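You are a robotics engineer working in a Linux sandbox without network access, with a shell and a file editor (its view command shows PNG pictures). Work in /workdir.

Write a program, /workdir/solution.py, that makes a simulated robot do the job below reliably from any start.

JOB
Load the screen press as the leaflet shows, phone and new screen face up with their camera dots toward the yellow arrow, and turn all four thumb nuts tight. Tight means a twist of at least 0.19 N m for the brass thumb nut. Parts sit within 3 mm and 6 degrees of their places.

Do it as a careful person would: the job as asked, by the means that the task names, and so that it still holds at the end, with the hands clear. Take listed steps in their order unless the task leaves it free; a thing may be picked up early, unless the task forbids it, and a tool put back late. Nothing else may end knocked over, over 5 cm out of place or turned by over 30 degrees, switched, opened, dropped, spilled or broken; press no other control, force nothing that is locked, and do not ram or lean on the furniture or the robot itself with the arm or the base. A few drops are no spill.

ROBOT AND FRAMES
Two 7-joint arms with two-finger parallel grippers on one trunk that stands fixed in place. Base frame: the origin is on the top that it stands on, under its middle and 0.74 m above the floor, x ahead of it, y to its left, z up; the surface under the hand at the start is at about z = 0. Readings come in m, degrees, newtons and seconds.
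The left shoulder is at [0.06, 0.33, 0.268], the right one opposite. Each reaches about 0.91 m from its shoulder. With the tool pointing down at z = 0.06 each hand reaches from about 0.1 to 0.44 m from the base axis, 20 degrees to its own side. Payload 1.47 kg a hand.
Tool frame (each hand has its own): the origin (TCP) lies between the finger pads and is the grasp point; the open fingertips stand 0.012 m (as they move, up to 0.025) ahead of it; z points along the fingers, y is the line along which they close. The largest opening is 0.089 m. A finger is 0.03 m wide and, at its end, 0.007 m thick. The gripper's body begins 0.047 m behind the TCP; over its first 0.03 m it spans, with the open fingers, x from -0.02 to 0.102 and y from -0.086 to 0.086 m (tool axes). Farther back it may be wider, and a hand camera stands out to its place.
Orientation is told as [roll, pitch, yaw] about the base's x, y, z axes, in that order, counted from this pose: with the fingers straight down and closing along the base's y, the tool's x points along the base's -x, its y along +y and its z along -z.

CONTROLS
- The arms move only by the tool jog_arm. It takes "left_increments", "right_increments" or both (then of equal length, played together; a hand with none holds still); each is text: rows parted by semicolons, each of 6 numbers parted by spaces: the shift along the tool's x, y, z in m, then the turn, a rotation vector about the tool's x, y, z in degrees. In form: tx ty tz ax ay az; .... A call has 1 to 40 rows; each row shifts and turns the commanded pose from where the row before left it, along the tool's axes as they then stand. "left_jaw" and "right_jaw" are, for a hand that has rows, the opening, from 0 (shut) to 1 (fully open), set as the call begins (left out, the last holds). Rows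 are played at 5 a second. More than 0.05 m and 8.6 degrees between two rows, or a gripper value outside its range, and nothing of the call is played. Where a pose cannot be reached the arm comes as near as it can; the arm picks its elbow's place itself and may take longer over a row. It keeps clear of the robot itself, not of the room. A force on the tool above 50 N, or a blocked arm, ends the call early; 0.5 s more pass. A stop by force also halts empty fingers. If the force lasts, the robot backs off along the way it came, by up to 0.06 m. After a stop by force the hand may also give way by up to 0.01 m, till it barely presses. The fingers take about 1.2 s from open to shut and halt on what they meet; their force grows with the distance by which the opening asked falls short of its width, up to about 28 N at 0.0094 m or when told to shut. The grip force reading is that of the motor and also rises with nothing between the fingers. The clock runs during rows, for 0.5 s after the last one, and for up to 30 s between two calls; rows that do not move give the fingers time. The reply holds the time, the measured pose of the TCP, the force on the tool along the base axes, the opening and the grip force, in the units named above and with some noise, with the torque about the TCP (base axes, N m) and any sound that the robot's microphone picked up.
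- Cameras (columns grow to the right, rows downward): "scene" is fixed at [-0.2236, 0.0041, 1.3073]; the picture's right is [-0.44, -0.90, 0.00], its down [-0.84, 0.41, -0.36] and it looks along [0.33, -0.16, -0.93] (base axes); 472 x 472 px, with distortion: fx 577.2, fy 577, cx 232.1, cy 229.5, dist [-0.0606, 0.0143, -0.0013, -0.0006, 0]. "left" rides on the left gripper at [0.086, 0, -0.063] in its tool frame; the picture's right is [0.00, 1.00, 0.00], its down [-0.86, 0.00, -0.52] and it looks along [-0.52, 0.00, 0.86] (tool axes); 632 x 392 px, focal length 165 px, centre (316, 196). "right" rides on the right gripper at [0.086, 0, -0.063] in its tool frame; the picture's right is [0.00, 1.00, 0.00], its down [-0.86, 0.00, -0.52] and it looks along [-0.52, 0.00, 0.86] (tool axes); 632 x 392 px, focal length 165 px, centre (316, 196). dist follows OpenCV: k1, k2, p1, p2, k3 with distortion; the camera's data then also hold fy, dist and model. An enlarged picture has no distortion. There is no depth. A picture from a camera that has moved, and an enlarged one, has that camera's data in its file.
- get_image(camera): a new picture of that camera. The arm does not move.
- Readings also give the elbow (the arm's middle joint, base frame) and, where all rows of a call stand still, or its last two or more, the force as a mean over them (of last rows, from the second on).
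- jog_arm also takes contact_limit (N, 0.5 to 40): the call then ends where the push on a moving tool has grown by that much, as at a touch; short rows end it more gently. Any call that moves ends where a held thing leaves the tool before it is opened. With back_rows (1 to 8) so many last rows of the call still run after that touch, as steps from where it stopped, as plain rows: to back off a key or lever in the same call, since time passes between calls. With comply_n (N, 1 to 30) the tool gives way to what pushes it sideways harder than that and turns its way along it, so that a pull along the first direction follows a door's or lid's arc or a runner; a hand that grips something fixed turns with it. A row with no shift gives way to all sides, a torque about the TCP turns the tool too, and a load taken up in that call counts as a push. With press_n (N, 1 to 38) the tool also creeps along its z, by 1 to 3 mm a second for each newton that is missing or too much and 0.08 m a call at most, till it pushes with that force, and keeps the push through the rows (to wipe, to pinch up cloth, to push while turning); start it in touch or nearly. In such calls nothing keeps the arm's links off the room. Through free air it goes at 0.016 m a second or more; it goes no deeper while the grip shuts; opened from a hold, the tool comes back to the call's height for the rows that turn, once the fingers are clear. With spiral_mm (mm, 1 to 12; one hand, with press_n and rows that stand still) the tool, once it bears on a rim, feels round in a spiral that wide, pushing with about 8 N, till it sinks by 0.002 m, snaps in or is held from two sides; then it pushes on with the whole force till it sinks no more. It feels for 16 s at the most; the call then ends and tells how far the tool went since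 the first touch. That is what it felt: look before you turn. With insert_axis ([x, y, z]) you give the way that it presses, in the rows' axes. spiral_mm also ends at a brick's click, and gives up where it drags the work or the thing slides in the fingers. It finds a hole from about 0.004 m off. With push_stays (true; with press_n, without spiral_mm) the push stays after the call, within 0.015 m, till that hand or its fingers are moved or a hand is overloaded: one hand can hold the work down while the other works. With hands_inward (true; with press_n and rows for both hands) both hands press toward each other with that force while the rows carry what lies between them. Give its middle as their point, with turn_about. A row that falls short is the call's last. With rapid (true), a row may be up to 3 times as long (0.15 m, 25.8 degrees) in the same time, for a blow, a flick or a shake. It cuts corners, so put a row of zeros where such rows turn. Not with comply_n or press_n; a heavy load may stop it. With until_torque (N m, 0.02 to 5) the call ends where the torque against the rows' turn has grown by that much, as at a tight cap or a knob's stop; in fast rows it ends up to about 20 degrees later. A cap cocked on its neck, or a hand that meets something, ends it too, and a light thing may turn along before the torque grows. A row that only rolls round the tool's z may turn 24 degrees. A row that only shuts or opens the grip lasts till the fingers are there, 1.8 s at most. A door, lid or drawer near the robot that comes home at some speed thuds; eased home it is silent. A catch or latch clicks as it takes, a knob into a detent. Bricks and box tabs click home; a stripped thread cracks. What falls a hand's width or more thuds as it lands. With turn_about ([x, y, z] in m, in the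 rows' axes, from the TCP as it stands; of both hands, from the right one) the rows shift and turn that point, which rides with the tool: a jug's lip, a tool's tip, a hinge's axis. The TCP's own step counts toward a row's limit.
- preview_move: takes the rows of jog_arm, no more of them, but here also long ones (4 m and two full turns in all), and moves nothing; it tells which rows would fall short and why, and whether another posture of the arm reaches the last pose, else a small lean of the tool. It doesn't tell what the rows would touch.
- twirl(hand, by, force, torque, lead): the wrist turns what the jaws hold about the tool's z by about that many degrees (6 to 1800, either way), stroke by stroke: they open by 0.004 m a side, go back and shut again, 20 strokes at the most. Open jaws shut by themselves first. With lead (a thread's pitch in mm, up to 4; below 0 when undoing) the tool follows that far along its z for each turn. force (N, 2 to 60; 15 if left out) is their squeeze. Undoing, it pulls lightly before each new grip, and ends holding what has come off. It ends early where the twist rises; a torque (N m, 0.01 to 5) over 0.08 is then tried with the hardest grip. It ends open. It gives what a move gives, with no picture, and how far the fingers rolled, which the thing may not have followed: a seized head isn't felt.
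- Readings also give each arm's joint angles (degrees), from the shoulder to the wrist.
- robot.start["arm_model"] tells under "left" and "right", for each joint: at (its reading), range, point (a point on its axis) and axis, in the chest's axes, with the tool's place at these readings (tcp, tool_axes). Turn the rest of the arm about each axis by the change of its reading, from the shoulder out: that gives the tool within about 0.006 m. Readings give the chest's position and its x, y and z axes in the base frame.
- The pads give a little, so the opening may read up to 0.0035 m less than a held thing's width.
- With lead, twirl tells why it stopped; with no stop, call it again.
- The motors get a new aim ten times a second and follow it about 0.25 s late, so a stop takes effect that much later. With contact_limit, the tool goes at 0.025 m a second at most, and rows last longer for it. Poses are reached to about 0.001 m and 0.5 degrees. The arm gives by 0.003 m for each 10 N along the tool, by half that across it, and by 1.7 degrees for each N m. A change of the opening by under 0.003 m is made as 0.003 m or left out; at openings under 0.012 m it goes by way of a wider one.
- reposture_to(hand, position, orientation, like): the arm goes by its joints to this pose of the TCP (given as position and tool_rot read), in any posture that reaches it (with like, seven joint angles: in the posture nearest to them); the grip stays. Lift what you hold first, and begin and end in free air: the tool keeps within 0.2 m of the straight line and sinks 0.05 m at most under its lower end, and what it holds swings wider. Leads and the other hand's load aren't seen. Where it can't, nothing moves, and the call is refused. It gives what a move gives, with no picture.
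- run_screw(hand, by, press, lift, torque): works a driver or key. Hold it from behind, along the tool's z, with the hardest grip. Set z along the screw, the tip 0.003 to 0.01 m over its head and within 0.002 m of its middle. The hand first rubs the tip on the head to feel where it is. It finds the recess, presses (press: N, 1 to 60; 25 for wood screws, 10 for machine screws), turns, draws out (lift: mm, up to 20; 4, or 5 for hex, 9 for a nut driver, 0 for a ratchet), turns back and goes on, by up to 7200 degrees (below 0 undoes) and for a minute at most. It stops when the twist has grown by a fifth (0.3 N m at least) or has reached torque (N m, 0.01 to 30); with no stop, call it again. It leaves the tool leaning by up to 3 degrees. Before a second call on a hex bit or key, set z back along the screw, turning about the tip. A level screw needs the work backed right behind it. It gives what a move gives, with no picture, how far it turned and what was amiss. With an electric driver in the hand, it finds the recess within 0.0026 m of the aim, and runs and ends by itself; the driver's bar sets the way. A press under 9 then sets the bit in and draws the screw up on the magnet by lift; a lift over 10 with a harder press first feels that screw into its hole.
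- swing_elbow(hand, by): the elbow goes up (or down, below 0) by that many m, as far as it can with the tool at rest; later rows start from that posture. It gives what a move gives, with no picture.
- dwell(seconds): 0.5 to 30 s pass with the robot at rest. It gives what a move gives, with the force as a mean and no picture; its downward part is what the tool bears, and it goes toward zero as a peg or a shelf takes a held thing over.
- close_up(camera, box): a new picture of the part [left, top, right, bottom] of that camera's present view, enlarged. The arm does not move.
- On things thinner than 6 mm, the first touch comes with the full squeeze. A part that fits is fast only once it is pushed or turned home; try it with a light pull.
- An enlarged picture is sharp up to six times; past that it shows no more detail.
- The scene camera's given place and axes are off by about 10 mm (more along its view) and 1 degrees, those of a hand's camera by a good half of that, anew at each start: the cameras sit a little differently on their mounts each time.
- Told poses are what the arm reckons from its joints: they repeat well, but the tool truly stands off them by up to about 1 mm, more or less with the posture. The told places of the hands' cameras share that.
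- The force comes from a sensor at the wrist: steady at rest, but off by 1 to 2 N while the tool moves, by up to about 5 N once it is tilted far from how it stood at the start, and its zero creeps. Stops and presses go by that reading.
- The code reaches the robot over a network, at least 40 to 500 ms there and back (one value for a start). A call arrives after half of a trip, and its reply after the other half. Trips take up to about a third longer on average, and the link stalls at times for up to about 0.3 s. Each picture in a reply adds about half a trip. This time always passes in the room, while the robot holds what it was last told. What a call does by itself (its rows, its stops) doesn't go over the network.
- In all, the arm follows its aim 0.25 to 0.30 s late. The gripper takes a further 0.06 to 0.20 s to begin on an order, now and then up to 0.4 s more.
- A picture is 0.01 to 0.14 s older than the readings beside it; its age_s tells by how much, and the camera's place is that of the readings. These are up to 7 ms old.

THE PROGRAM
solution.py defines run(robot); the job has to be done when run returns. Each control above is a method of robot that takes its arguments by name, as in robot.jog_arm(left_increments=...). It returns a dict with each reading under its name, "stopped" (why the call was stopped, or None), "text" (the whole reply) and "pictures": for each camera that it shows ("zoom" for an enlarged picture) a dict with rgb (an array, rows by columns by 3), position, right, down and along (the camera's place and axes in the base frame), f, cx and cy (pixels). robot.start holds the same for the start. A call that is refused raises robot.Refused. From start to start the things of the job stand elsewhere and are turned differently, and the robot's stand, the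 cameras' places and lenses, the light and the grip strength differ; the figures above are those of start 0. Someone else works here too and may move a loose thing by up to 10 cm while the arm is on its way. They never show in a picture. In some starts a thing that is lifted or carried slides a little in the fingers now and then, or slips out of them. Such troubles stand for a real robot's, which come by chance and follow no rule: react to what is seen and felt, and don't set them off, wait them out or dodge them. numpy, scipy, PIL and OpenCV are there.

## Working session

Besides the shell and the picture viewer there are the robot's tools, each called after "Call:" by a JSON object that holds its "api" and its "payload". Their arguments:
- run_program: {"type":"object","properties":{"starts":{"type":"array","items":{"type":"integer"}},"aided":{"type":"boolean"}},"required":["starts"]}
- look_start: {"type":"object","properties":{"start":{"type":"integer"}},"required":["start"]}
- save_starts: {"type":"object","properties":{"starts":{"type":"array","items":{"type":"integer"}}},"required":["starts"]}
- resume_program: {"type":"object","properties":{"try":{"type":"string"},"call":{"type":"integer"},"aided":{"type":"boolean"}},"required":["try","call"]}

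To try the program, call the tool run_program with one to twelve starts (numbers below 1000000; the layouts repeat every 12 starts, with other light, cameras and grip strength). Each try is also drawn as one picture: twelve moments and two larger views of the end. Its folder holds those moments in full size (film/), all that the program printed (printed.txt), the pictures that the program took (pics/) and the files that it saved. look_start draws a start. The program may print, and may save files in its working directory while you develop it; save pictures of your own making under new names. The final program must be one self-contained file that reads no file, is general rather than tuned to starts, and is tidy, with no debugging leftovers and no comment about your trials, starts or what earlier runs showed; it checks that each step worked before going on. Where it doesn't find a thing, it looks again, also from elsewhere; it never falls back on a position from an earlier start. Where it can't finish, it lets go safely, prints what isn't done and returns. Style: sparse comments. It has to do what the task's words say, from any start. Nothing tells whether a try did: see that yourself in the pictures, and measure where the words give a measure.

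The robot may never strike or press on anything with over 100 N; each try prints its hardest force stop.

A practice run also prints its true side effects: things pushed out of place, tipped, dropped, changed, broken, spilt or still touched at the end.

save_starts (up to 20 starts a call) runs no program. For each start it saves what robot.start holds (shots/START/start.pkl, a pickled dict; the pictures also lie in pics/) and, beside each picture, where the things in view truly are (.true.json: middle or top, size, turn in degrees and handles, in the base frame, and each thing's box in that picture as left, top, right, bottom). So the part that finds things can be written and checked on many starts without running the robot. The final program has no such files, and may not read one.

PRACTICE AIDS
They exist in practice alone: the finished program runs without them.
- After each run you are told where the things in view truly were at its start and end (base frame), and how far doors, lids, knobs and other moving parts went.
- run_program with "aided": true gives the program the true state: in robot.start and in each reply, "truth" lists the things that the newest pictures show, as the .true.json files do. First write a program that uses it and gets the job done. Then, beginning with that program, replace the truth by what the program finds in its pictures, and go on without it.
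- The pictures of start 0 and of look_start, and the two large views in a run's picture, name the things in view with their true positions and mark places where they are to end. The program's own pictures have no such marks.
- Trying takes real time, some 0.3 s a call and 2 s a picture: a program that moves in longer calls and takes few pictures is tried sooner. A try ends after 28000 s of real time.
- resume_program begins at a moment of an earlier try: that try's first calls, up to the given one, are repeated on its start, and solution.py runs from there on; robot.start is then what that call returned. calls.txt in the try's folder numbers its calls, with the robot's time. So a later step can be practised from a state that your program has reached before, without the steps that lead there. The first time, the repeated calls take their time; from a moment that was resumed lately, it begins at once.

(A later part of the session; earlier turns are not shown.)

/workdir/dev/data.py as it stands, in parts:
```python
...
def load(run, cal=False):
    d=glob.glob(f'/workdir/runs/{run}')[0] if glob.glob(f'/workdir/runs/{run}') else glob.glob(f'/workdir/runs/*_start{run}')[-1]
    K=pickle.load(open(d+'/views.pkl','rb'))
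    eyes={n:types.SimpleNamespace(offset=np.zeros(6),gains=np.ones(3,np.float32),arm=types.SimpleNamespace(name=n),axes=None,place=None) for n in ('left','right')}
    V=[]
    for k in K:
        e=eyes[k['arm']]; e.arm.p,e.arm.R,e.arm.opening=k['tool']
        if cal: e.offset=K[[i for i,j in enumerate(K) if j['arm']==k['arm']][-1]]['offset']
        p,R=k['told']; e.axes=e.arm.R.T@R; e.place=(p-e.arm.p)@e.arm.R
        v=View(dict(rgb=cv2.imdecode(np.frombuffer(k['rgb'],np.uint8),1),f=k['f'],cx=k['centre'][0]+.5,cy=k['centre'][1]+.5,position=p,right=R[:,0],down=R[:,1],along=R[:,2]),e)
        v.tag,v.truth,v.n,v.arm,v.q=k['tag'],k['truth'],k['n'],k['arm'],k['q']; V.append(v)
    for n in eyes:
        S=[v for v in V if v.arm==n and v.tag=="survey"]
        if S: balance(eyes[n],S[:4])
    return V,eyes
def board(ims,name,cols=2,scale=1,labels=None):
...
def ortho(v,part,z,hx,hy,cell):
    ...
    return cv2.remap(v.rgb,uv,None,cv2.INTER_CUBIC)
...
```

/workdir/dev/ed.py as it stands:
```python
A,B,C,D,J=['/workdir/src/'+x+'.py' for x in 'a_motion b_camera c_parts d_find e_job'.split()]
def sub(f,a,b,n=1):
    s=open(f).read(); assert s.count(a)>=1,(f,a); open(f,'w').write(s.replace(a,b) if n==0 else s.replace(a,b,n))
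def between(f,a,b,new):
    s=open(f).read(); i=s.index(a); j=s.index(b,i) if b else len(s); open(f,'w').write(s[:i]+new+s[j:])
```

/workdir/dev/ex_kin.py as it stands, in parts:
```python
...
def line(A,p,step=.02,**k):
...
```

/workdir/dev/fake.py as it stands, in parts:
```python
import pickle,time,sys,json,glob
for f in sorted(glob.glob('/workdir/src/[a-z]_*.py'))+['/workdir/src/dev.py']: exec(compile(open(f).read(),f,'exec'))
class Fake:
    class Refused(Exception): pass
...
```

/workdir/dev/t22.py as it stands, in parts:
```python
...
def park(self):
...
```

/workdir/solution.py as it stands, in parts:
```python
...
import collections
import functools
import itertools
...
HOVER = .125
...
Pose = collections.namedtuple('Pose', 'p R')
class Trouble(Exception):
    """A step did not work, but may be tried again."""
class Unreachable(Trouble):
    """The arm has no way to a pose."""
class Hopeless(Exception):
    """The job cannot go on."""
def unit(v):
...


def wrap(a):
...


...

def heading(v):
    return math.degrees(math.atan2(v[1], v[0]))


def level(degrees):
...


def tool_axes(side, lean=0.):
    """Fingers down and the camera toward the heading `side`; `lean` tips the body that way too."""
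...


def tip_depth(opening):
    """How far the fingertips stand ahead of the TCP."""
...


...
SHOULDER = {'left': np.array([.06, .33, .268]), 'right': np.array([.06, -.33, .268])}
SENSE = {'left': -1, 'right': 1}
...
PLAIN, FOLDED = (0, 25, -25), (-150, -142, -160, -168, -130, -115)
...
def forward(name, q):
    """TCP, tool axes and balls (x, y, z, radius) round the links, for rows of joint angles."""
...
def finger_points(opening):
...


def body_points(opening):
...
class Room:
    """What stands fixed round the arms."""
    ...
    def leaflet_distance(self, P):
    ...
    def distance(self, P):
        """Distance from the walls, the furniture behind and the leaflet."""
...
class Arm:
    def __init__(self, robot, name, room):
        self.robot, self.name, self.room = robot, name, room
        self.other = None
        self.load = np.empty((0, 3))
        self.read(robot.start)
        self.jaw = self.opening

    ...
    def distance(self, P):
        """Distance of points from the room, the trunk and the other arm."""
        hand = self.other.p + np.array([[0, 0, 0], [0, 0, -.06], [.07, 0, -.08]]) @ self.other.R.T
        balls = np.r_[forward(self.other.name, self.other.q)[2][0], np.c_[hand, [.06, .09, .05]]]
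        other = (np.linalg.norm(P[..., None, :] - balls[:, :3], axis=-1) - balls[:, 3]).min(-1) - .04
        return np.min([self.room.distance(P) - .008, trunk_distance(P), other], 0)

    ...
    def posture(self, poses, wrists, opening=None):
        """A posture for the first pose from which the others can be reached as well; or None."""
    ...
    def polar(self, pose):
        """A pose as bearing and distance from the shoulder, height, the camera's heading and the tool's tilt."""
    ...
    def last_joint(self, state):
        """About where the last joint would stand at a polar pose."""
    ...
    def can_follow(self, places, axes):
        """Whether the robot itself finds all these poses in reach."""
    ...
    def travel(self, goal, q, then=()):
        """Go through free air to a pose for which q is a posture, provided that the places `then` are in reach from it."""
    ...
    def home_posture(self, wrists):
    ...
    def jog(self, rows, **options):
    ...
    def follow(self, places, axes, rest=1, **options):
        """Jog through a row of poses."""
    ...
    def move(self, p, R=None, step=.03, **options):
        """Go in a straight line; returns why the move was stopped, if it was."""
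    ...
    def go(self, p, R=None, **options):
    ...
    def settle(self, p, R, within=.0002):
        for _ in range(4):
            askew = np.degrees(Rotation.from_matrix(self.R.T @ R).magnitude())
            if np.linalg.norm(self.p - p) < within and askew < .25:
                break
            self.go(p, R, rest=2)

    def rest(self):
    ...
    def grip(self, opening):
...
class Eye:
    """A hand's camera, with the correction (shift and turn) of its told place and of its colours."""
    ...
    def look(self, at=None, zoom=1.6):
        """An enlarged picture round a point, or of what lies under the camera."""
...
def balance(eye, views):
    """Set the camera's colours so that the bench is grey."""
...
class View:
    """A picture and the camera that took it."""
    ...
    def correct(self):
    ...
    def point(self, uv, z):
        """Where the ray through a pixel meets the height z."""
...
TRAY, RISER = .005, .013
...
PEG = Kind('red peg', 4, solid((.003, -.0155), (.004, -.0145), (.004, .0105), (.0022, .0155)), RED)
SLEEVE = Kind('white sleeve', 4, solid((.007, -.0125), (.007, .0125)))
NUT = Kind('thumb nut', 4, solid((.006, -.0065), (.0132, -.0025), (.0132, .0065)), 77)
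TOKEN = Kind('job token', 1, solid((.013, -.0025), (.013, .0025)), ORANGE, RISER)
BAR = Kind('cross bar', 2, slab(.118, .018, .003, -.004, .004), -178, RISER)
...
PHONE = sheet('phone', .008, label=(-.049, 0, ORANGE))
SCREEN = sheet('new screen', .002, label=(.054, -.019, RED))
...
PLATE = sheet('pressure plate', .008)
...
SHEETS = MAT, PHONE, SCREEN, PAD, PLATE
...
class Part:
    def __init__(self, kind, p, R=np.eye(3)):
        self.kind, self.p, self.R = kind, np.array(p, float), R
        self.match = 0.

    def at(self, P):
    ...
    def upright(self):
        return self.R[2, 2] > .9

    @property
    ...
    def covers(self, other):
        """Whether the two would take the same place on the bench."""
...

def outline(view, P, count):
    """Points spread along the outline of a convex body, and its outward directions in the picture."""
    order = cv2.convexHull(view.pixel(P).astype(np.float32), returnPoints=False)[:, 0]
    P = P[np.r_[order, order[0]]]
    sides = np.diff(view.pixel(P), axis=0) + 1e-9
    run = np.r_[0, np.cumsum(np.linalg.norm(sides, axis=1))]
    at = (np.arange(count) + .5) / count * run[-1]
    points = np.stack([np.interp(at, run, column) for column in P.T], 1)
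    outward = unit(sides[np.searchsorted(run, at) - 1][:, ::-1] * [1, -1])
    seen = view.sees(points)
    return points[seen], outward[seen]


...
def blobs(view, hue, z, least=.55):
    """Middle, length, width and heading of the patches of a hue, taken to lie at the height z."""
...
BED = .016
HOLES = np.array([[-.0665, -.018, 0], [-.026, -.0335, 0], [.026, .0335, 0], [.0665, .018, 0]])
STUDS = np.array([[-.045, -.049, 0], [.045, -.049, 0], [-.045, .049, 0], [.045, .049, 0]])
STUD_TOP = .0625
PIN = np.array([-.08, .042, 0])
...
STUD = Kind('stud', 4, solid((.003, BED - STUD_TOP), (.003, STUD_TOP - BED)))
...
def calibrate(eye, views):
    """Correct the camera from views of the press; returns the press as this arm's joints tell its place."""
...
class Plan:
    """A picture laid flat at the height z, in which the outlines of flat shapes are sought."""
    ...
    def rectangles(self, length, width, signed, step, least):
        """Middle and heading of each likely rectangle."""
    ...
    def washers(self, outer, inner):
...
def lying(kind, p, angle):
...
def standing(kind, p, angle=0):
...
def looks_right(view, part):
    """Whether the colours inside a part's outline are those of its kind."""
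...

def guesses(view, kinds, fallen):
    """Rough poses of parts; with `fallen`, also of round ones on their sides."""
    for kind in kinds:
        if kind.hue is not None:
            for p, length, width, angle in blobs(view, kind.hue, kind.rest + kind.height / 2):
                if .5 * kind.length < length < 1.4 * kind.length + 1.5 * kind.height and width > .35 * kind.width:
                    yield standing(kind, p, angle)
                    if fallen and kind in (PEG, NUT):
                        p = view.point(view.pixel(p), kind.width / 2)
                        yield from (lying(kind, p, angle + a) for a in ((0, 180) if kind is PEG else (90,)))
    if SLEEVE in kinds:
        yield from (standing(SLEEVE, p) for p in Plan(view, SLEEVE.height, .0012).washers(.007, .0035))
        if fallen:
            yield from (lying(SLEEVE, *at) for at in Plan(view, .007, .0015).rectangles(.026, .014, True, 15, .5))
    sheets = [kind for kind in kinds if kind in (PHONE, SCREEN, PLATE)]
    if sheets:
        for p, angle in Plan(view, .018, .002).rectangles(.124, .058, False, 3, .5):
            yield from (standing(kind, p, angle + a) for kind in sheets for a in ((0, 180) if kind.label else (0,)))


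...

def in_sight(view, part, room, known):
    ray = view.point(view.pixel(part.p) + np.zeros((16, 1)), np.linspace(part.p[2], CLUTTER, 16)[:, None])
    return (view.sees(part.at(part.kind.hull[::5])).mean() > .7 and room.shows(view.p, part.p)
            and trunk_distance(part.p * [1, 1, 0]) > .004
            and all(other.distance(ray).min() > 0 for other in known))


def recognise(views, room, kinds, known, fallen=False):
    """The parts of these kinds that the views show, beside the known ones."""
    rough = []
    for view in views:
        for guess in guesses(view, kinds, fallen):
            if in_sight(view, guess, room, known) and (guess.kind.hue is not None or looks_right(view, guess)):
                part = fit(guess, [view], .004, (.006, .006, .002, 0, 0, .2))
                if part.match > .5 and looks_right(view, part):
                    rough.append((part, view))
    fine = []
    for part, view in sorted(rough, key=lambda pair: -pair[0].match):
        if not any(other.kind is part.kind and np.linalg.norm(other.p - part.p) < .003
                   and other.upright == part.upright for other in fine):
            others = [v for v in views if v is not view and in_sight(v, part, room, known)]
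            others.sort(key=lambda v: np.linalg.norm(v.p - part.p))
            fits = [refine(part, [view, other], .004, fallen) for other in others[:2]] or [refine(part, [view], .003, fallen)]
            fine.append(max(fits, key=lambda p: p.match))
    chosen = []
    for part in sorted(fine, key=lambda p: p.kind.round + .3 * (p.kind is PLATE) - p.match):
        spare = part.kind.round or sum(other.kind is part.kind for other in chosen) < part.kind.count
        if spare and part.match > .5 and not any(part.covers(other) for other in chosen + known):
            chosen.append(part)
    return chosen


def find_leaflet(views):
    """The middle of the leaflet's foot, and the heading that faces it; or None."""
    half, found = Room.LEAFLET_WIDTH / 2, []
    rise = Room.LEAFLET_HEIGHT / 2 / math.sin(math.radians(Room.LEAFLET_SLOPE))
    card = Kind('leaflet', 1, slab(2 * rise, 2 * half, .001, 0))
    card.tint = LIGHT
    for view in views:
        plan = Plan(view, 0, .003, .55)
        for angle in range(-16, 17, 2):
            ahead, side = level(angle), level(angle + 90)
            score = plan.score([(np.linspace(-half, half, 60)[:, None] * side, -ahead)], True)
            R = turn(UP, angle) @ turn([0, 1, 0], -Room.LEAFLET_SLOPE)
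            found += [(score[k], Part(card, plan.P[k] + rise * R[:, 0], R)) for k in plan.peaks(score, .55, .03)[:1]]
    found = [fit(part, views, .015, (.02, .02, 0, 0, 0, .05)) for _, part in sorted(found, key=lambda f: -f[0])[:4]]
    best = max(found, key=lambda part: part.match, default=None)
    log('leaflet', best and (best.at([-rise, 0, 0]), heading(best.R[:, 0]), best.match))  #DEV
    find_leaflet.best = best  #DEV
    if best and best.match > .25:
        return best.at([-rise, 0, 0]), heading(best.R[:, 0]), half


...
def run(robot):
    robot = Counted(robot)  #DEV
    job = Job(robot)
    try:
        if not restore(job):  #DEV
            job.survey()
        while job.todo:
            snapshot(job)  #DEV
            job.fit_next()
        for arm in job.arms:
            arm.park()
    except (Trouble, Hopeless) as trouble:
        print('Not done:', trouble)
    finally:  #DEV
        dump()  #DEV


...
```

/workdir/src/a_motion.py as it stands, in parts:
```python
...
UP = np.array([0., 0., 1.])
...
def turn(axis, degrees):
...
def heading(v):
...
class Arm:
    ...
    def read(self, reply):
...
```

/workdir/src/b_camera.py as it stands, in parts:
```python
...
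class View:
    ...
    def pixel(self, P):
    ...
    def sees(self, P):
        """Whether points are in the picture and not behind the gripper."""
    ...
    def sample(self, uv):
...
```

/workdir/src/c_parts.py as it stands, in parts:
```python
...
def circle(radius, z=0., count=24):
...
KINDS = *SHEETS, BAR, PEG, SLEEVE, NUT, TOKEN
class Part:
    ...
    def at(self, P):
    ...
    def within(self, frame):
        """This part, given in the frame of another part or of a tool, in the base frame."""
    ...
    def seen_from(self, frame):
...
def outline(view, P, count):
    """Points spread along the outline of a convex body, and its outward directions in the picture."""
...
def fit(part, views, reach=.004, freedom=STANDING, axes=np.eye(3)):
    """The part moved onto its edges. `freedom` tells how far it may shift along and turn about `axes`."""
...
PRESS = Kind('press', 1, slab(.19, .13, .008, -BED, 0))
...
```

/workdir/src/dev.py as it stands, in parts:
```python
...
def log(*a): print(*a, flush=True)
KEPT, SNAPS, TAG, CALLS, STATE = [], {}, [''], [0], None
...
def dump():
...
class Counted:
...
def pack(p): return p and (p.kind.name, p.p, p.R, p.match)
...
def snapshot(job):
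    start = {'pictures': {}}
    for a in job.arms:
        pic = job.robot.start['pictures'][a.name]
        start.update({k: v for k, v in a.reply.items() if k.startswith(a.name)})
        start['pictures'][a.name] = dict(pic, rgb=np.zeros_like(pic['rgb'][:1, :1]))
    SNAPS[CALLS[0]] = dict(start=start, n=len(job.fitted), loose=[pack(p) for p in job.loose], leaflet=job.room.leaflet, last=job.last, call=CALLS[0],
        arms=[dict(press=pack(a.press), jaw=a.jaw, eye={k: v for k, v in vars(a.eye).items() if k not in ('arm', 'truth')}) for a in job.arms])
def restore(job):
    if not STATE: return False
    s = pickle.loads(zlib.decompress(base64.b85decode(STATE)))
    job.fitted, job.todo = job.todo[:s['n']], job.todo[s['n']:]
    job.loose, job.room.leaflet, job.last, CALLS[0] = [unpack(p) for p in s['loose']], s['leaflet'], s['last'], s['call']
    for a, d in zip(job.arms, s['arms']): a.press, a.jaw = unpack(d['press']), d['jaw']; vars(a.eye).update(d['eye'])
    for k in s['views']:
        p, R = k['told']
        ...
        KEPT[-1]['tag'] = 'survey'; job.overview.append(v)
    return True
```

View /workdir/v/a.png

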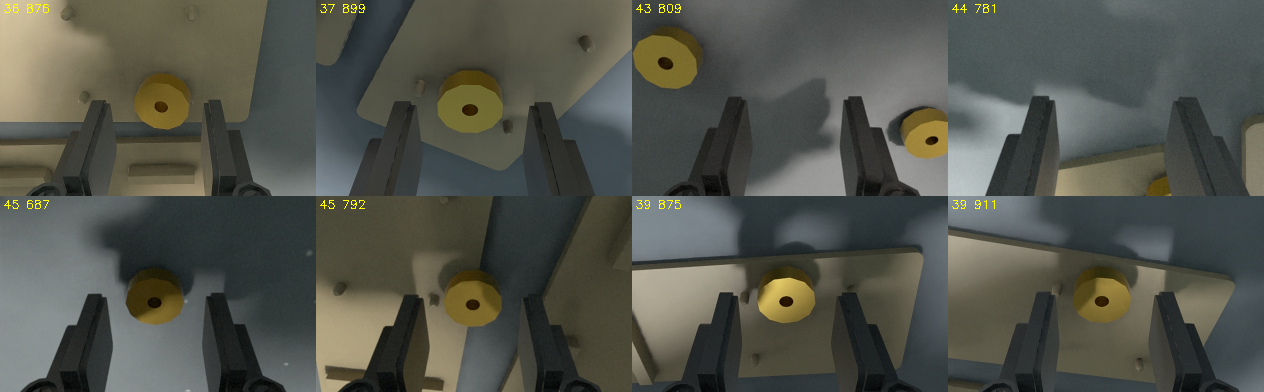

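```bash
cd /workdir; cat > /tmp/t.py <<'E'
exec(open('dev/data.py').read())
import re
def presses(run):
    out={}
    for l in open(f'runs/{run}/printed.txt'):
        if l.startswith('calibrated'):
            b=re.findall(r'\[([^\]]*)\]',l); p=np.array(b[2].split(),float); yaw=float(l.split(']')[3].split()[0]); out[l.split()[1]]=Part(PRESS,p,turn(UP,yaw))
    return out
V,E=load('030_start41',True); P=presses('030_start41')
S=[v for v in V if v.tag.startswith('carried')]
S=[S[i] for i in (1,5,8,10,14,17)]+[v for v in V if v.tag=='press'][:1]+[v for v in V if v.tag.startswith('check')][-3:-1]
ims=[]
for v in S:
    im=(255*(v.rgb/255.)**.7).astype(np.uint8)
    pts,_=outline(v,P[v.arm].at(PRESS.hull),80)
    for q in v.pixel(pts): cv2.circle(im,tuple(q.astype(int)),2,(0,255,0),-1)
    ims.append(im)
board(ims,'a',3,.666,[v.tag for v in S])
v=[v for v in V if v.tag=='press'][0]
board([255*(ortho(v,P[v.arm],0,.11,.08,.0004)/255.)**.6 for v in [v for v in V if v.tag=='press'][1:16:8]],'b',2)
E
python /tmp/t.py
```

```text
(no output)
```

View /workdir/v/a.png

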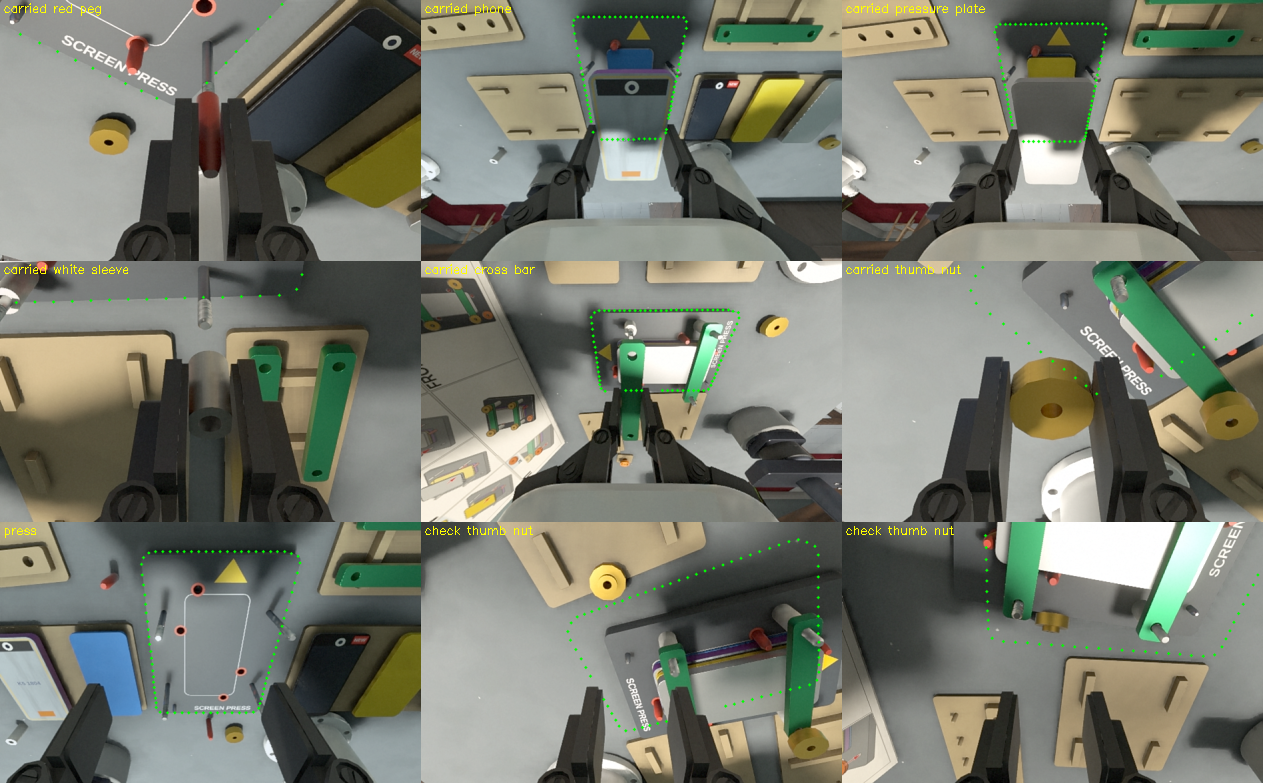

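View /workdir/v/b.png

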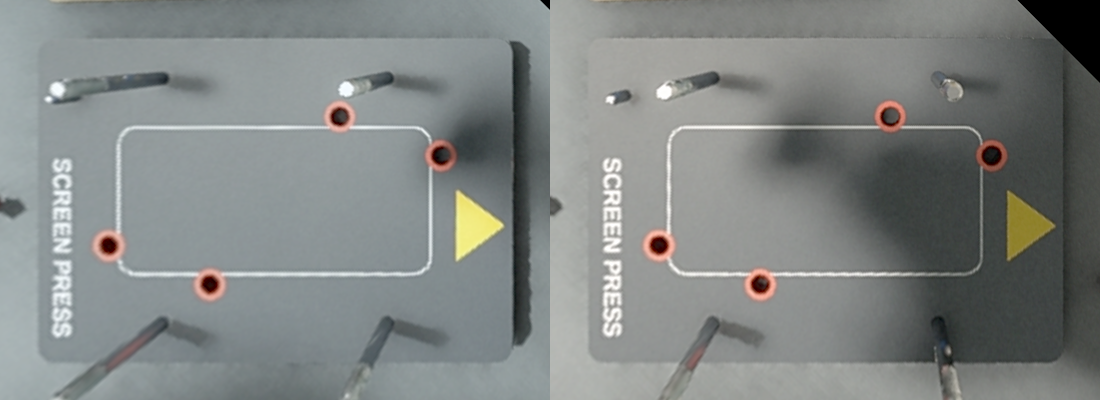

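```bash
cd /workdir; cat >> dev/data.py <<'E'
import re
def presses(run):
    out={}
    for l in open(f'/workdir/runs/{run}/printed.txt'):
        if l.startswith('calibrated'):
            b=re.findall(r'\[([^\]]*)\]',l); p=np.array(b[2].split(),float); yaw=float(l.split(']')[3].split()[0]); out[l.split()[1]]=Part(PRESS,p,turn(UP,yaw))
    return out
E
sed -i "s/v.tag,v.truth,v.n,v.arm,v.q=k\['tag'\]/v.call,v.held=k['call'],k.get('held'); v.tag,v.truth,v.n,v.arm,v.q=k['tag']/" dev/data.py
cat > /tmp/t.py <<'E'
exec(open('dev/data.py').read())
V,E=load('030_start41',True); P=presses('030_start41')
S=[v for v in V if 840<v.call<960]
print([(v.call,v.tag) for v in S])
S=[S[i] for i in (0,1,4,6,8,9,10,11,12)]
ims=[]
for v in S:
    im=(255*(v.rgb/255.)**.7).astype(np.uint8)
    pts,_=outline(v,P[v.arm].at(PRESS.hull),80)
    for q in v.pixel(pts): cv2.circle(im,tuple(q.astype(int)),2,(0,255,0),-1)
    ims.append(im)
board(ims,'a',3,.55,[str(v.call)+v.tag for v in S])
E
python /tmp/t.py;  sed -n 262,292p runs/030_start41/printed.txt | sed 's/  */ /g' | cut -c1-110 | grep -v "^refused" 
```

```text
[(850, 'check thumb nut'), (930, 'hover thumb nut'), (932, 'hover thumb nut'), (937, 'hover thumb nut'), (939, 'hover thumb nut'), (944, 'hover thumb nut'), (946, 'hover thumb nut'), (952, 'hover thumb nut'), (954, 'hover thumb nut'), (959, 'near thumb nut')]
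TROUBLE the right arm is refused its way
thumb nut [ 0.08 -0.217 0.006] 0.83 call 903
TROUBLE the right arm is refused its way
thumb nut [ 0.08 -0.217 0.006] 0.83 call 914
TROUBLE the right arm is refused its way
thumb nut [ 0.08 -0.217 0.006] 0.83 call 925
 seen right [ 0.0795 -0.216 0.0061] [-0.2 0.6 -0.2] 0.82 2
 seen right [ 0.0795 -0.2162 0.0061] [ 0. -0.2 -0. ] 0.83 2
 seen right [ 0.0795 -0.2163 0.0058] [-0. -0.1 -0.3] 0.83 2
 seen right [ 0.0794 -0.2161 0.0066] [-0.1 0.3 0.8] 0.77 2
 near -120 -42 False [ 0.3 -0.6 0.9] 0.78 [ 0.2 -0.2 -0.4] 0.72 [ 20. 45. 56. 140. 154. -60. 44.]
 held [ 1.18 -1.33 -0.84] [0. 1.3 0. ] 0.82 0.0265
 held [-0.14 -1.38 0.24] [0. 0.1 0. ] 0.74 0.0265
 aside [ 0.38 -0.18 0. ] [ 1.1 -0.7 -0.1]
thumb nut [ 0.38 -0.18 0.006] 1.0 call 986Traceback (most recent call last):
  File "/tmp/t.py", line 5, in <module>
    S=[S[i] for i in (0,1,4,6,8,9,10,11,12)]
       ~^^^
IndexError: list index out of range
```

View /workdir/v/a.png

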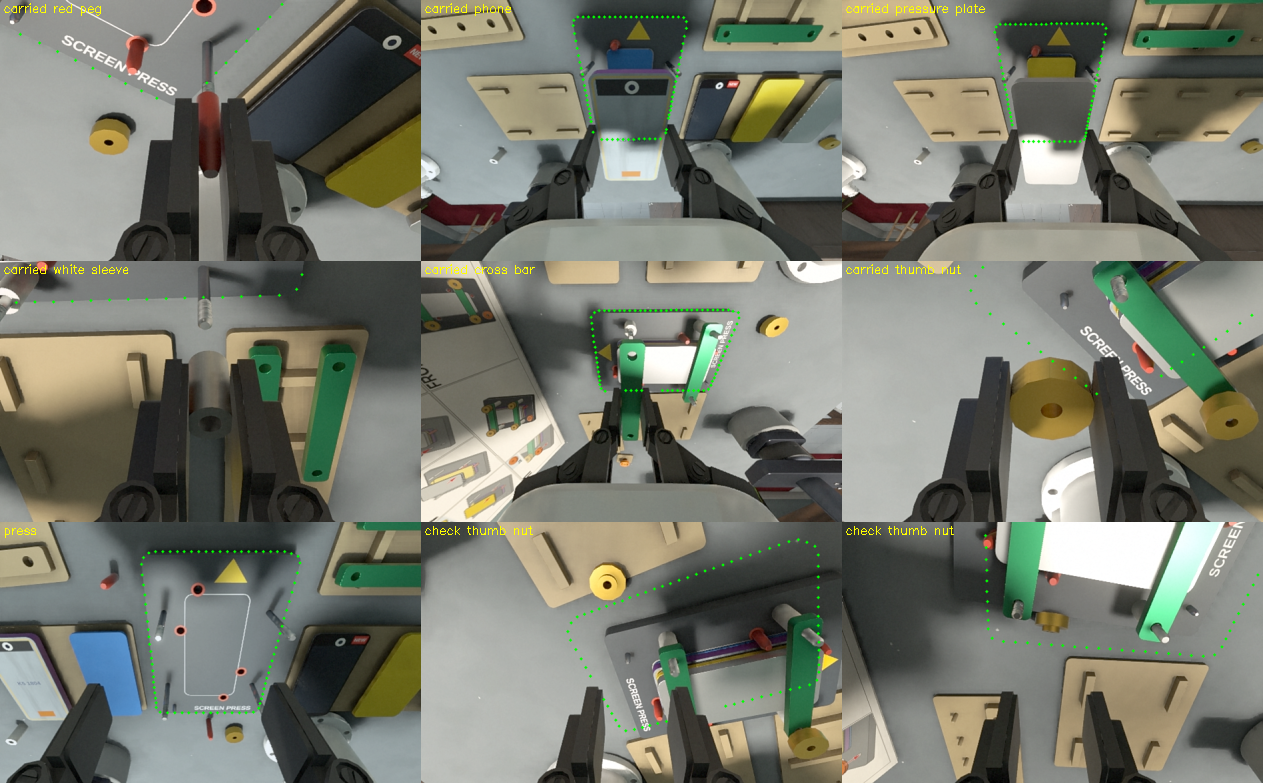

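```bash
cd /workdir; cat >> src/c_parts.py <<'E'


class Marks:
    """The lettering and the arrow on the press, by which it can be found when its holes are covered."""
    BOXES = np.array([[[-.092, -.058], [-.077, .02]], [[.069, -.028], [.094, .008]]])
    CELL = .0004

    def __init__(self, press, views):
        self.patches = []
        for box in self.BOXES:
            seen = np.array([self.flat(view, press, box, 0, 1) for view in views])
            seen -= seen.mean((1, 2), keepdims=True)
            self.patches.append(np.median(seen / (seen.std((1, 2), keepdims=True) + .01), 0))

    def flat(self, view, press, box, reach, step):
        x, y = (low + self.CELL * step * np.arange(-reach, (high - low) / self.CELL / step + reach - .001) for low, high in box.T)
        P = press.at(np.dstack([*np.meshgrid(x, y, indexing='ij'), np.zeros((len(x), len(y)))]))
        light = cv2.GaussianBlur(view.sample(view.pixel(P))[..., 0], (0, 0), 1.2 / step ** .5)
        return light

    def scores(self, view, press, mark, reach, step=1):
        """How well a mark fits, for shifts of the press by up to `reach` cells each way."""
        light = self.flat(view, press, self.BOXES[mark], reach, step)
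        light += np.random.default_rng(0).normal(0, .02, light.shape)
        return cv2.matchTemplate(light, self.patches[mark][::step, ::step].copy(), cv2.TM_CCOEFF_NORMED)

    def middle(self, press, mark):
        return press.at(np.r_[self.BOXES[mark].mean(0), 0])

    def confirm(self, view, press, mark):
        scores = self.scores(view, press, mark, 12)
        log('   mark', mark, (np.array(np.unravel_index(scores.argmax(), scores.shape)) - 12) * .4, scores.max().round(2))  #DEV
        return scores[8:-8, 8:-8].max() > max(.55, scores.max() - .01)

    def locate(self, views, press):
        """The press, sought round a guess; its match is that of the less clear mark."""
        for reach, step, angles in (110, 3, np.arange(-90, 90, 2)), (8, 1, np.arange(-2.4, 2.5, .2)):
            found = []
            for angle in angles:
                turned = Part(PRESS, press.p, press.R @ turn(UP, angle))
                both = np.array([np.max([self.scores(view, turned, mark, reach, step) for view in views], 0) for mark in (0, 1)])
                k = np.unravel_index(both.sum(0).argmax(), both.shape[1:])
                turned.p, turned.match = turned.at(np.r_[np.array(k) - reach, 0] * step * self.CELL), both[:, k[0], k[1]].min()
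                found.append((both[:, k[0], k[1]].sum(), turned))
            press = max(found, key=lambda pair: pair[0])[1]
        return press
E
cat > /tmp/t.py <<'E'
exec(open('dev/data.py').read())
for s in 41,39,45:
    V,E=load(f'030_start{s}',True); P=presses(f'030_start{s}')
    M={a:Marks(P[a],[v for v in V if v.tag=='press' and v.arm==a]) for a in P}
    out=[]
    for v in V:
        if v.tag.startswith('check'):
            for m in 0,1:
                if v.sees(M[v.arm].middle(P[v.arm],m)):
                    sc=M[v.arm].scores(v,P[v.arm],m,12); k=(np.array(np.unravel_index(sc.argmax(),sc.shape))-12)*.4
                    out.append('%s%d %.1f,%.1f %.2f'%(v.tag[-3:],m,*k,sc.max()))
    print(s,' | '.join(out))
    S=[v for v in V if v.tag.startswith('check') and v.arm=='right']
    for sel in S[-3:],[v for v in S if 'bar' in v.tag]:
        t=time.time(); g=Part(PRESS,P['right'].p+[.03,-.05,0],turn(UP,20)); p=M['right'].locate(sel,g); print('   ',p.p,P['right'].p,round(heading(p.R[:,0]),2),round(p.match,2),round(time.time()-t,1))
E
python /tmp/t.py
cat > /tmp/t2.py <<'E'
exec(open('dev/data.py').read())
st={}
KN={k.name:k for k in KINDS}
for s in range(36,48):
    V,E=load(f'030_start{s}',True)
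    for v in V:
        if v.held and v.tag.startswith('carried'):
            h=Part(KN[v.held[0]],*v.held[1:]); seen=fit(h.within(v.tool),[v],.004,(.003,.0008,.0004,0,.02,.01*(not h.kind.round)),v.tool.R); g=seen.seen_from(v.tool)
            st.setdefault(h.kind.name,[]).append(np.r_[(g.p-h.p)*1e3,Rotation.from_matrix(g.R@h.R.T).as_rotvec(degrees=True)[1:],seen.match])
np.set_printoptions(precision=1)
for k,a in st.items():
    a=np.array(a); print(k,len(a),'x',np.percentile(a[:,0],[0,10,50,90,100]),'z',np.percentile(a[:,2],[0,100]),'tilt',np.percentile(a[:,3],[0,50,100]),'yaw',np.percentile(a[:,4],[0,100]),'m',np.percentile(a[:,5]*10,[0,50]))
E
python /tmp/t2.py
```

```text
41 peg0 -0.4,0.0 0.95 | peg0 0.0,0.0 0.77 | peg1 0.4,0.0 0.80 | peg1 0.4,-0.4 0.94 | mat0 0.0,0.0 0.97 | mat1 0.0,0.0 0.97 | one0 0.0,0.4 0.80 | one1 0.8,0.4 0.89 | een0 -0.8,0.4 0.56 | een1 0.4,0.0 0.94 | pad0 -0.4,0.4 0.55 | pad1 0.4,0.0 0.94 | ate0 0.4,0.0 0.40 | ate1 0.4,0.0 0.95 | eve0 0.0,0.0 0.96 | eve1 0.0,0.0 0.50 | eve0 -0.4,0.0 0.43 | eve1 2.0,0.0 0.67 | eve1 -0.4,0.0 0.71 | eve1 1.6,-0.4 0.77 | bar0 0.0,0.0 0.97 | bar1 -0.8,-0.4 0.54 | bar0 0.4,-0.4 0.57 | bar1 0.8,-1.2 0.47 | nut0 0.0,-0.4 0.88 | nut0 -4.8,0.8 0.55 | nut0 4.8,0.0 0.30 | nut1 4.8,-1.2 0.11 | nut0 1.2,4.8 0.24 | nut1 4.8,0.8 0.51 | ken0 -3.2,1.6 0.40
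    [ 0.2522 -0.1976  0.016 ] [ 0.2325 -0.1724  0.016 ] -5.4 0.29 5.7
    [ 0.2325 -0.1724  0.016 ] [ 0.2325 -0.1724  0.016 ] -0.2 0.53 3.2
39 peg0 0.0,0.0 0.95 | peg1 0.0,0.8 0.88 | peg0 0.0,4.8 0.47 | peg1 0.0,0.4 0.97 | peg1 0.4,0.8 0.65 | mat0 -0.4,0.4 0.75 | mat1 0.0,0.4 0.97 | one0 0.0,0.0 0.97 | one1 1.2,0.0 0.71 | een0 -0.4,0.4 0.62 | een1 0.4,0.0 0.94 | pad0 -0.8,0.4 0.70 | pad1 0.8,0.0 0.92 | ate0 0.4,0.0 0.38 | ate1 0.4,0.0 0.96 | eve0 -0.4,0.0 0.73 | eve0 -0.8,-0.4 0.64 | eve1 2.0,-0.4 0.68 | eve1 -0.8,0.0 0.67 | eve1 2.0,0.4 0.74 | bar0 0.0,0.0 0.93 | bar1 -4.8,-2.0 0.53 | bar0 -0.4,0.0 0.62 | bar1 0.8,-0.8 0.65 | nut0 0.4,0.4 0.95 | nut1 1.6,0.4 0.49 | nut1 1.2,0.0 0.68 | nut1 0.0,0.4 0.30 | nut1 1.2,0.0 0.72 | ken0 0.0,0.0 0.95
    [ 0.2327 -0.1732  0.016 ] [ 0.2323 -0.1728  0.016 ] -0.2 0.63 3.8
    [ 0.2327 -0.1732  0.016 ] [ 0.2323 -0.1728  0.016 ] -0.2 0.63 2.5
45 peg0 0.0,0.0 0.96 | peg1 0.0,1.2 0.91 | peg0 0.4,0.4 0.67 | peg1 0.4,0.4 0.96 | peg1 0.0,0.0 0.93 | mat0 0.0,-0.4 0.97 | mat1 0.4,-0.4 0.97 | one0 0.0,0.0 0.73 | one1 0.4,0.4 0.88 | een0 -0.8,-0.4 0.71 | een1 0.4,0.0 0.94 | pad0 0.0,0.0 0.70 | pad1 0.8,0.0 0.93 | ate0 1.2,-0.4 0.34 | ate1 0.4,0.0 0.96 | eve0 -0.4,0.0 0.96 | eve1 0.0,0.0 0.57 | eve0 -0.8,-0.4 0.84 | eve1 2.8,-3.6 0.52 | eve0 0.0,0.0 0.78 | eve1 -1.6,-2.0 0.58 | eve1 -0.4,-0.4 0.72 | bar0 0.0,0.0 0.95 | bar1 -2.0,-0.8 0.58 | bar0 -0.4,0.0 0.61 | bar1 0.8,-1.2 0.78 | nut0 -0.8,0.0 0.96 | nut1 2.4,-0.4 0.66 | nut1 -0.8,0.0 0.82 | nut0 -0.4,0.0 0.98 | nut0 0.4,0.0 0.55 | nut1 -3.2,-2.4 0.62 | ken0 0.0,0.0 0.98
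    [ 0.233  -0.1719  0.016 ] [ 0.2334 -0.1719  0.016 ] -0.2 0.82 3.7
    [ 0.2338 -0.1727  0.016 ] [ 0.2334 -0.1719  0.016 ] -0.4 0.77 3.1
red peg 48 x [-1.4 -1.  -0.1  0.9  1.6] z [-0.1  0.4] tilt [-1.7 -0.6  0.6] yaw [-0.  0.] m [4.1 6.2]
bed mat 12 x [-1.9 -1.6 -0.2  0.4  1.1] z [-0.4  0.6] tilt [-1.   0.5  1.6] yaw [-0.4  0.4] m [6.1 7.2]
phone 12 x [-0.6 -0.4  0.2  0.7  1.2] z [-0.3  0.3] tilt [-0.3 -0.1  0.5] yaw [-0.3  0.1] m [7.5 9.1]
new screen 12 x [-2.  -1.7 -1.1  1.   1.4] z [0.3 0.7] tilt [0.  0.2 0.5] yaw [-1.2  0.7] m [6.4 8.6]
cushion pad 10 x [-2.2 -1.8 -0.8  0.3  1.2] z [-0.2  1.1] tilt [-1.4 -0.3  1.5] yaw [-0.6  0.5] m [5.7 6.6]
pressure plate 15 x [-0.3 -0.1  1.1  1.6  2.8] z [-0.3  1.5] tilt [-1.4 -0.7  0.5] yaw [-0.2  0.2] m [3.4 8.2]
white sleeve 38 x [-1.8 -1.3 -0.4  0.6  1.3] z [-0.3  0.9] tilt [-0.3  0.2  0.7] yaw [-0.  0.] m [7.3 7.9]
cross bar 19 x [-3.9 -2.3 -1.2  0.4  0.6] z [-0.   0.6] tilt [-0.5  0.3  2.2] yaw [-0.5  0.4] m [7.  7.8]
thumb nut 30 x [-2.3 -1.4 -0.5  0.3  3. ] z [-0.2  0.5] tilt [-1.4 -0.3  5.7] yaw [-0.  0.] m [5.6 8.4]
job token 6 x [-0.3 -0.2  0.5  1.4  2.2] z [-0.4  0.6] tilt [-2.1 -0.3  0.6] yaw [-0.  0.] m [5.3 7.3]
```

```bash
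cd /workdir; cat > src/e_job.py <<'E'


# ---------------------------------------------------------------- grips

Approach = collections.namedtuple('Approach', 'arm p R opening q')
BITE = {PEG: .015, SLEEVE: .014, NUT: .005}
SMALL_LEANS, LARGE_LEANS, RIGHTING_LEAN = (5, -5, 9, -9), (20, -20, 28, -30, -42, -55), -57


def grip_pose(part, side, lean):
    """The tool's pose for gripping a part across its width."""
    kind, R = part.kind, tool_axes(side, lean)
    corner = .012 * np.clip(lean / 35, -1, 1) if abs(lean) > 10 else .007 * (kind is SLEEVE and part.upright)
    if not kind.round:
        R = Rotation.align_vectors(part.R[:, 2], UP)[0].as_matrix() @ R
    if part.upright:
        aim = part.at([0, 0, BITE.get(kind, min(.001, kind.height - .0037)) - kind.height / 2])
    else:
        aim = part.at([0, 0, max(0, .021 - kind.height / 2) * (lean == RIGHTING_LEAN and kind is not NUT)])
        aim[2] = part.foot + .3 * kind.width - .004
    p = aim - R @ [corner, 0, tip_depth(kind.width)]
    lowest = (p + finger_points(kind.width) @ R.T)[:, 2].min()
    return Pose(p + max(0, TRAY * (part.foot > TRAY / 2) + .001 - lowest) * UP, R)


def hover_over(p, R):
    """Where the tool waits for a pose: a little above it, and from there back along the fingers."""
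    near = p + .025 * UP
    return near + R[:, 2] * (max(HOVER, p[2] + .055) - near[2]) / R[2, 2]


def finger_room(pose, opening, parts):
    P = pose.p + np.r_[finger_points(opening), body_points(opening)] @ pose.R.T
    return min([part.distance(P).min() for part in parts if np.linalg.norm(part.p - pose.p) < .25], default=1.)


def zoom_for(kind, near):
    return (3.6 if near else 2.4) if kind.round else (1.2 if near else 1.7)


class Hand(Arm):
    """An arm with its camera, its own measure of the press, and the part that it holds, in the tool's frame."""

    def __init__(self, robot, name, room):
        super().__init__(robot, name, room)
        self.eye = Eye(self)
        self.usual, self.unusual = (PLAIN, FOLDED) if name == 'left' else (FOLDED, PLAIN)
        self.press = self.marks = self.held = self.first_sight = None

    def hold(self, part):
        self.held = part
        self.load = np.empty((0, 3)) if part is None else part.at(part.kind.hull[::3])

    def approach(self, pose, opening, wrists):
        """The way down to a pose; or None."""
        p, R = pose
        q = self.posture([Pose(at, R) for at in (hover_over(p, R), p + .025 * UP, p)], wrists, opening)
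        return None if q is None else Approach(self, p, R, opening, q)

    def effort(self, pose):
        """A cost for rolling far, and for coming near the end of the last joint."""
        joint = wrap(self.last_joint(self.polar(pose)))
        return abs(joint - self.q[6]) / 200 + max(0, abs(joint) - 90) / 50

    def second_sight(self, at, zoom):
        """A view with the hand rolled aside, if there is room for that."""
        start, toward = self.polar(self.pose), np.copysign(1, self.q[6]) * SENSE[self.name]
        for roll in toward * np.array([80, -80, 50, -50]):
            stops = [start, start + [0, 0, 0, roll, 0, 0]]
            gaps = self.gaps(stops)
            if gaps.min() > min(.006, gaps[0] - .001) and self.can_follow(*self.path(stops, 3)):
                self.roll(-roll)
                return [self.eye.look(at, zoom)]
        return []

    def sight_held(self):
        """The held part as the camera shows it now, in the tool's frame."""
        kind = self.held.kind
        view = self.eye.look(self.held.within(self).p, zoom_for(kind, True))
        guess, freedom = self.held.within(view.tool), (.004, .0008, .0004, 0, .04, .01 * (not kind.round))
        seen = max((fit(guess, [view], reach, freedom, self.R) for reach in (.003, .009)), key=lambda part: part.match)
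        held = seen.seen_from(view.tool)
        held.match = seen.match
        log('   held', ((held.p - self.held.p) * 1e3).round(1), Rotation.from_matrix(held.R @ self.held.R.T).as_rotvec(degrees=True).round(1), round(held.match, 2), self.opening)  #DEV
        KEPT[-1]['held'] = (self.held.kind.name, self.held.p, self.held.R)  #DEV
        return held

    def grips_still(self):
        return self.opening > self.held.kind.width - .0037

    def has_slid(self):
        """Compare the held part with its first sight, and allow for a slide if that can be done."""
        before, now = self.first_sight, self.sight_held()
        if not self.grips_still():
            raise Trouble('the %s has slipped out' % now.kind.name)
        shift, R = now.p - before.p, now.R @ before.R.T
        if min(now.match, before.match) < .45 or np.linalg.norm(shift) < .0022 and angle_of(R) < 4:
            return False
        log('SLID', (shift * 1e3).round(1), angle_of(R))  #DEV
        self.hold(Part(now.kind, self.held.p + shift * (not now.kind.round), R @ self.held.R))
        self.first_sight = now
        return True

    def feel_down(self, p, R, force=3):
        """Go toward a pose; tells whether something was met on the way."""
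        return bool(self.move(p, R, contact_limit=force, rest=0))

    def rise(self):
        """Leave the parts below by the way of the approach, first drawing a load away from what overhangs it."""
        if self.p[2] > HOVER - .005:
            return
        p, R = self.p + .007 * UP, self.R
        if self.held and not self.held.kind.round:
            def room(shift):
                path = np.linspace(p + shift, hover_over(p + shift, R), 12)
                return min(self.distance(path[:, None] + self.load @ R.T).min(), .008)

            shift = max((d * level(heading(R[:, 0])) for d in (0, .01, -.01, .02, -.02, .03, -.03)), key=room)
            if shift.any():
                self.move(p, R)
                self.move(p + shift, R, contact_limit=5)
        near, top = self.p + .025 * UP, hover_over(self.p, R)
        places = [self.p + .008 * UP, *np.linspace(near, top, int(np.linalg.norm(top - near) / .03) + 2)]
        if self.follow(places, [R] * len(places))['stopped']:
            raise Trouble(self.reply['stopped'])

    def release(self, opening):
        self.grip(opening)
        self.hold(None)
        self.rise()


# ---------------------------------------------------------------- the job

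def places():
    """Where the parts belong, in the frame of the press and in the order of the leaflet."""
    yield from (Part(PEG, hole + (PEG.height / 2 - .01) * UP) for hole in HOLES)
    top = 0
    for kind in SHEETS:
        yield Part(kind, (top + kind.height / 2) * UP)
        top += kind.height
    yield from (Part(SLEEVE, stud + SLEEVE.height / 2 * UP) for stud in STUDS)
    yield from (Part(BAR, [x, 0, top + BAR.height / 2], turn(UP, 90)) for x in STUDS[:2, 0])
    yield from (Part(NUT, stud + (top + BAR.height + NUT.height / 2) * UP) for stud in STUDS)
    yield Part(TOKEN, PIN + TOKEN.height / 2 * UP)


OUTLOOKS = {'left': [(.28, -.08), (.28, .14), (.13, .12)],
            'right': [(.36, -.54), (.19, -.52), (.28, -.27), (.13, -.16)]}
GUIDE_TOPS = {PEG: BED, TOKEN: BED + .012, SLEEVE: STUD_TOP, BAR: STUD_TOP, NUT: STUD_TOP}
TWIST, THREAD = .27, .006


class Job:
    def __init__(self, robot):
        self.robot, self.room = robot, Room()
        self.left, self.right = self.arms = [Hand(robot, name, self.room) for name in SHOULDER]
        self.left.other, self.right.other = self.right, self.left
        self.todo, self.fitted = list(places()), []
        self.loose, self.failed, self.overview = [], [], []
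        self.last, self.origin = np.array([.3, -.5, 0]), None

    def fixtures(self, arm):
        return [arm.press] + [part.within(arm.press) for part in [Part(STUD, stud) for stud in STUDS] + self.fitted]

    # -------- looking round

    def survey(self):
        first = [View(self.robot.start['pictures'][arm.name], arm.eye) for arm in self.arms]
        self.room.leaflet = find_leaflet(first)
        for arm in self.arms:
            TAG[0] = 'survey'  #DEV
            views = [view for x, y in OUTLOOKS[arm.name] for view in self.look_from(arm, [x, y, .2], 0)]
            balance(arm.eye, views)
            self.overview += views
            self.measure_press(arm)
        for view in first + self.overview:
            view.correct()
        self.room.leaflet = find_leaflet(first)
        self.note(self.overview, KINDS)

    def look_from(self, arm, p, side, at=None, zoom=1.6):
        pose = Pose(np.array(p, float), tool_axes(side))
        q = arm.posture([pose], arm.usual)
        if q is not None:
            arm.other.park()
            with contextlib.suppress(Unreachable):
                arm.travel(pose, q)
                return [arm.eye.look(at, zoom)]
        return []

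    def measure_press(self, arm):
        found = [pair[0] for pair in map(find_press, self.overview) if pair]
        press = arm.other.press or max(found, key=lambda part: part.match, default=None)
        if press is None:
            raise Trouble('the press is not to be seen')
        views, first = [], round((heading(arm.R[:, 0]) + SENSE[arm.name] * arm.q[6]) / 45)
        TAG[0] = 'press'  #DEV
        for count, k in enumerate(range(first - 4, first + 4)):
            aside = .04 * level(135 * k + 45)
            for shift in aside, -aside, .05 * level(-60 * SENSE[arm.name]):
                if len(views) <= count:
                    views += self.look_from(arm, press.p + shift + (.105 + .04 * (k % 2)) * UP, 45 * k, press.p, 1.8)
        arm.press = calibrate(arm.eye, views)
        arm.marks = Marks(arm.press, views)

    def press_stands(self, arm):
        """Whether one of the marks on the press is seen where it should be."""
        camera = arm.p + arm.R @ arm.eye.place
        TAG[0] = 'mark'  #DEV
        for mark in sorted((0, 1), key=lambda mark: np.linalg.norm(arm.marks.middle(arm.press, mark) - camera)):
            if arm.marks.confirm(arm.eye.look(arm.marks.middle(arm.press, mark), 2.8), arm.press, mark):
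                return True
        return False

    def find_press_again(self, arm):
        """Look at the press from several sides, and follow it if it has moved."""
        old = guess = arm.press
        TAG[0] = 'again'  #DEV
        for sides in (0, 180), (30, 150, 210, -30), (0, 180, 90, -90):
            views = [view for side in heading(guess.R[:, 0]) + np.array(sides)
                     for view in self.look_from(arm, guess.p + .15 * UP, side, guess.p + .06 * level(side), 1.7)]
            new = arm.marks.locate(views, guess) if views else Part(PRESS, guess.p, guess.R)
            log('PRESS', new.p, round(heading(new.R[:, 0]), 1), round(new.match, 2), len(views))  #DEV
            if new.match > .7:
                if np.abs(new.at(STUDS) - old.at(STUDS)).max() > .0012:
                    for hand in self.arms:
                        hand.press = hand.press.seen_from(old).within(new)
                return
            guess = new if new.match > .4 else guess
        raise Trouble('the press cannot be made out')

    def note(self, views, kinds, astray=False):
        """Bring the list of loose parts up to date from these views; returns the parts seen."""
        found = recognise(views, self.room, kinds, self.fixtures(views[0].eye.arm), astray)
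        found = [new for new in found if not any(new.clashes(old) for old in self.loose
                                                 if old.kind is not new.kind and not old.kind.round)]
        self.loose = found + [old for old in self.loose if not any(old.clashes(new) for new in found)]
        return found

    def look_for(self, kind, p):
        """Look at a patch of the bench from three sides; tells whether that turned up one more part of a kind."""
        arm = self.left if p[1] > -.1 else self.right
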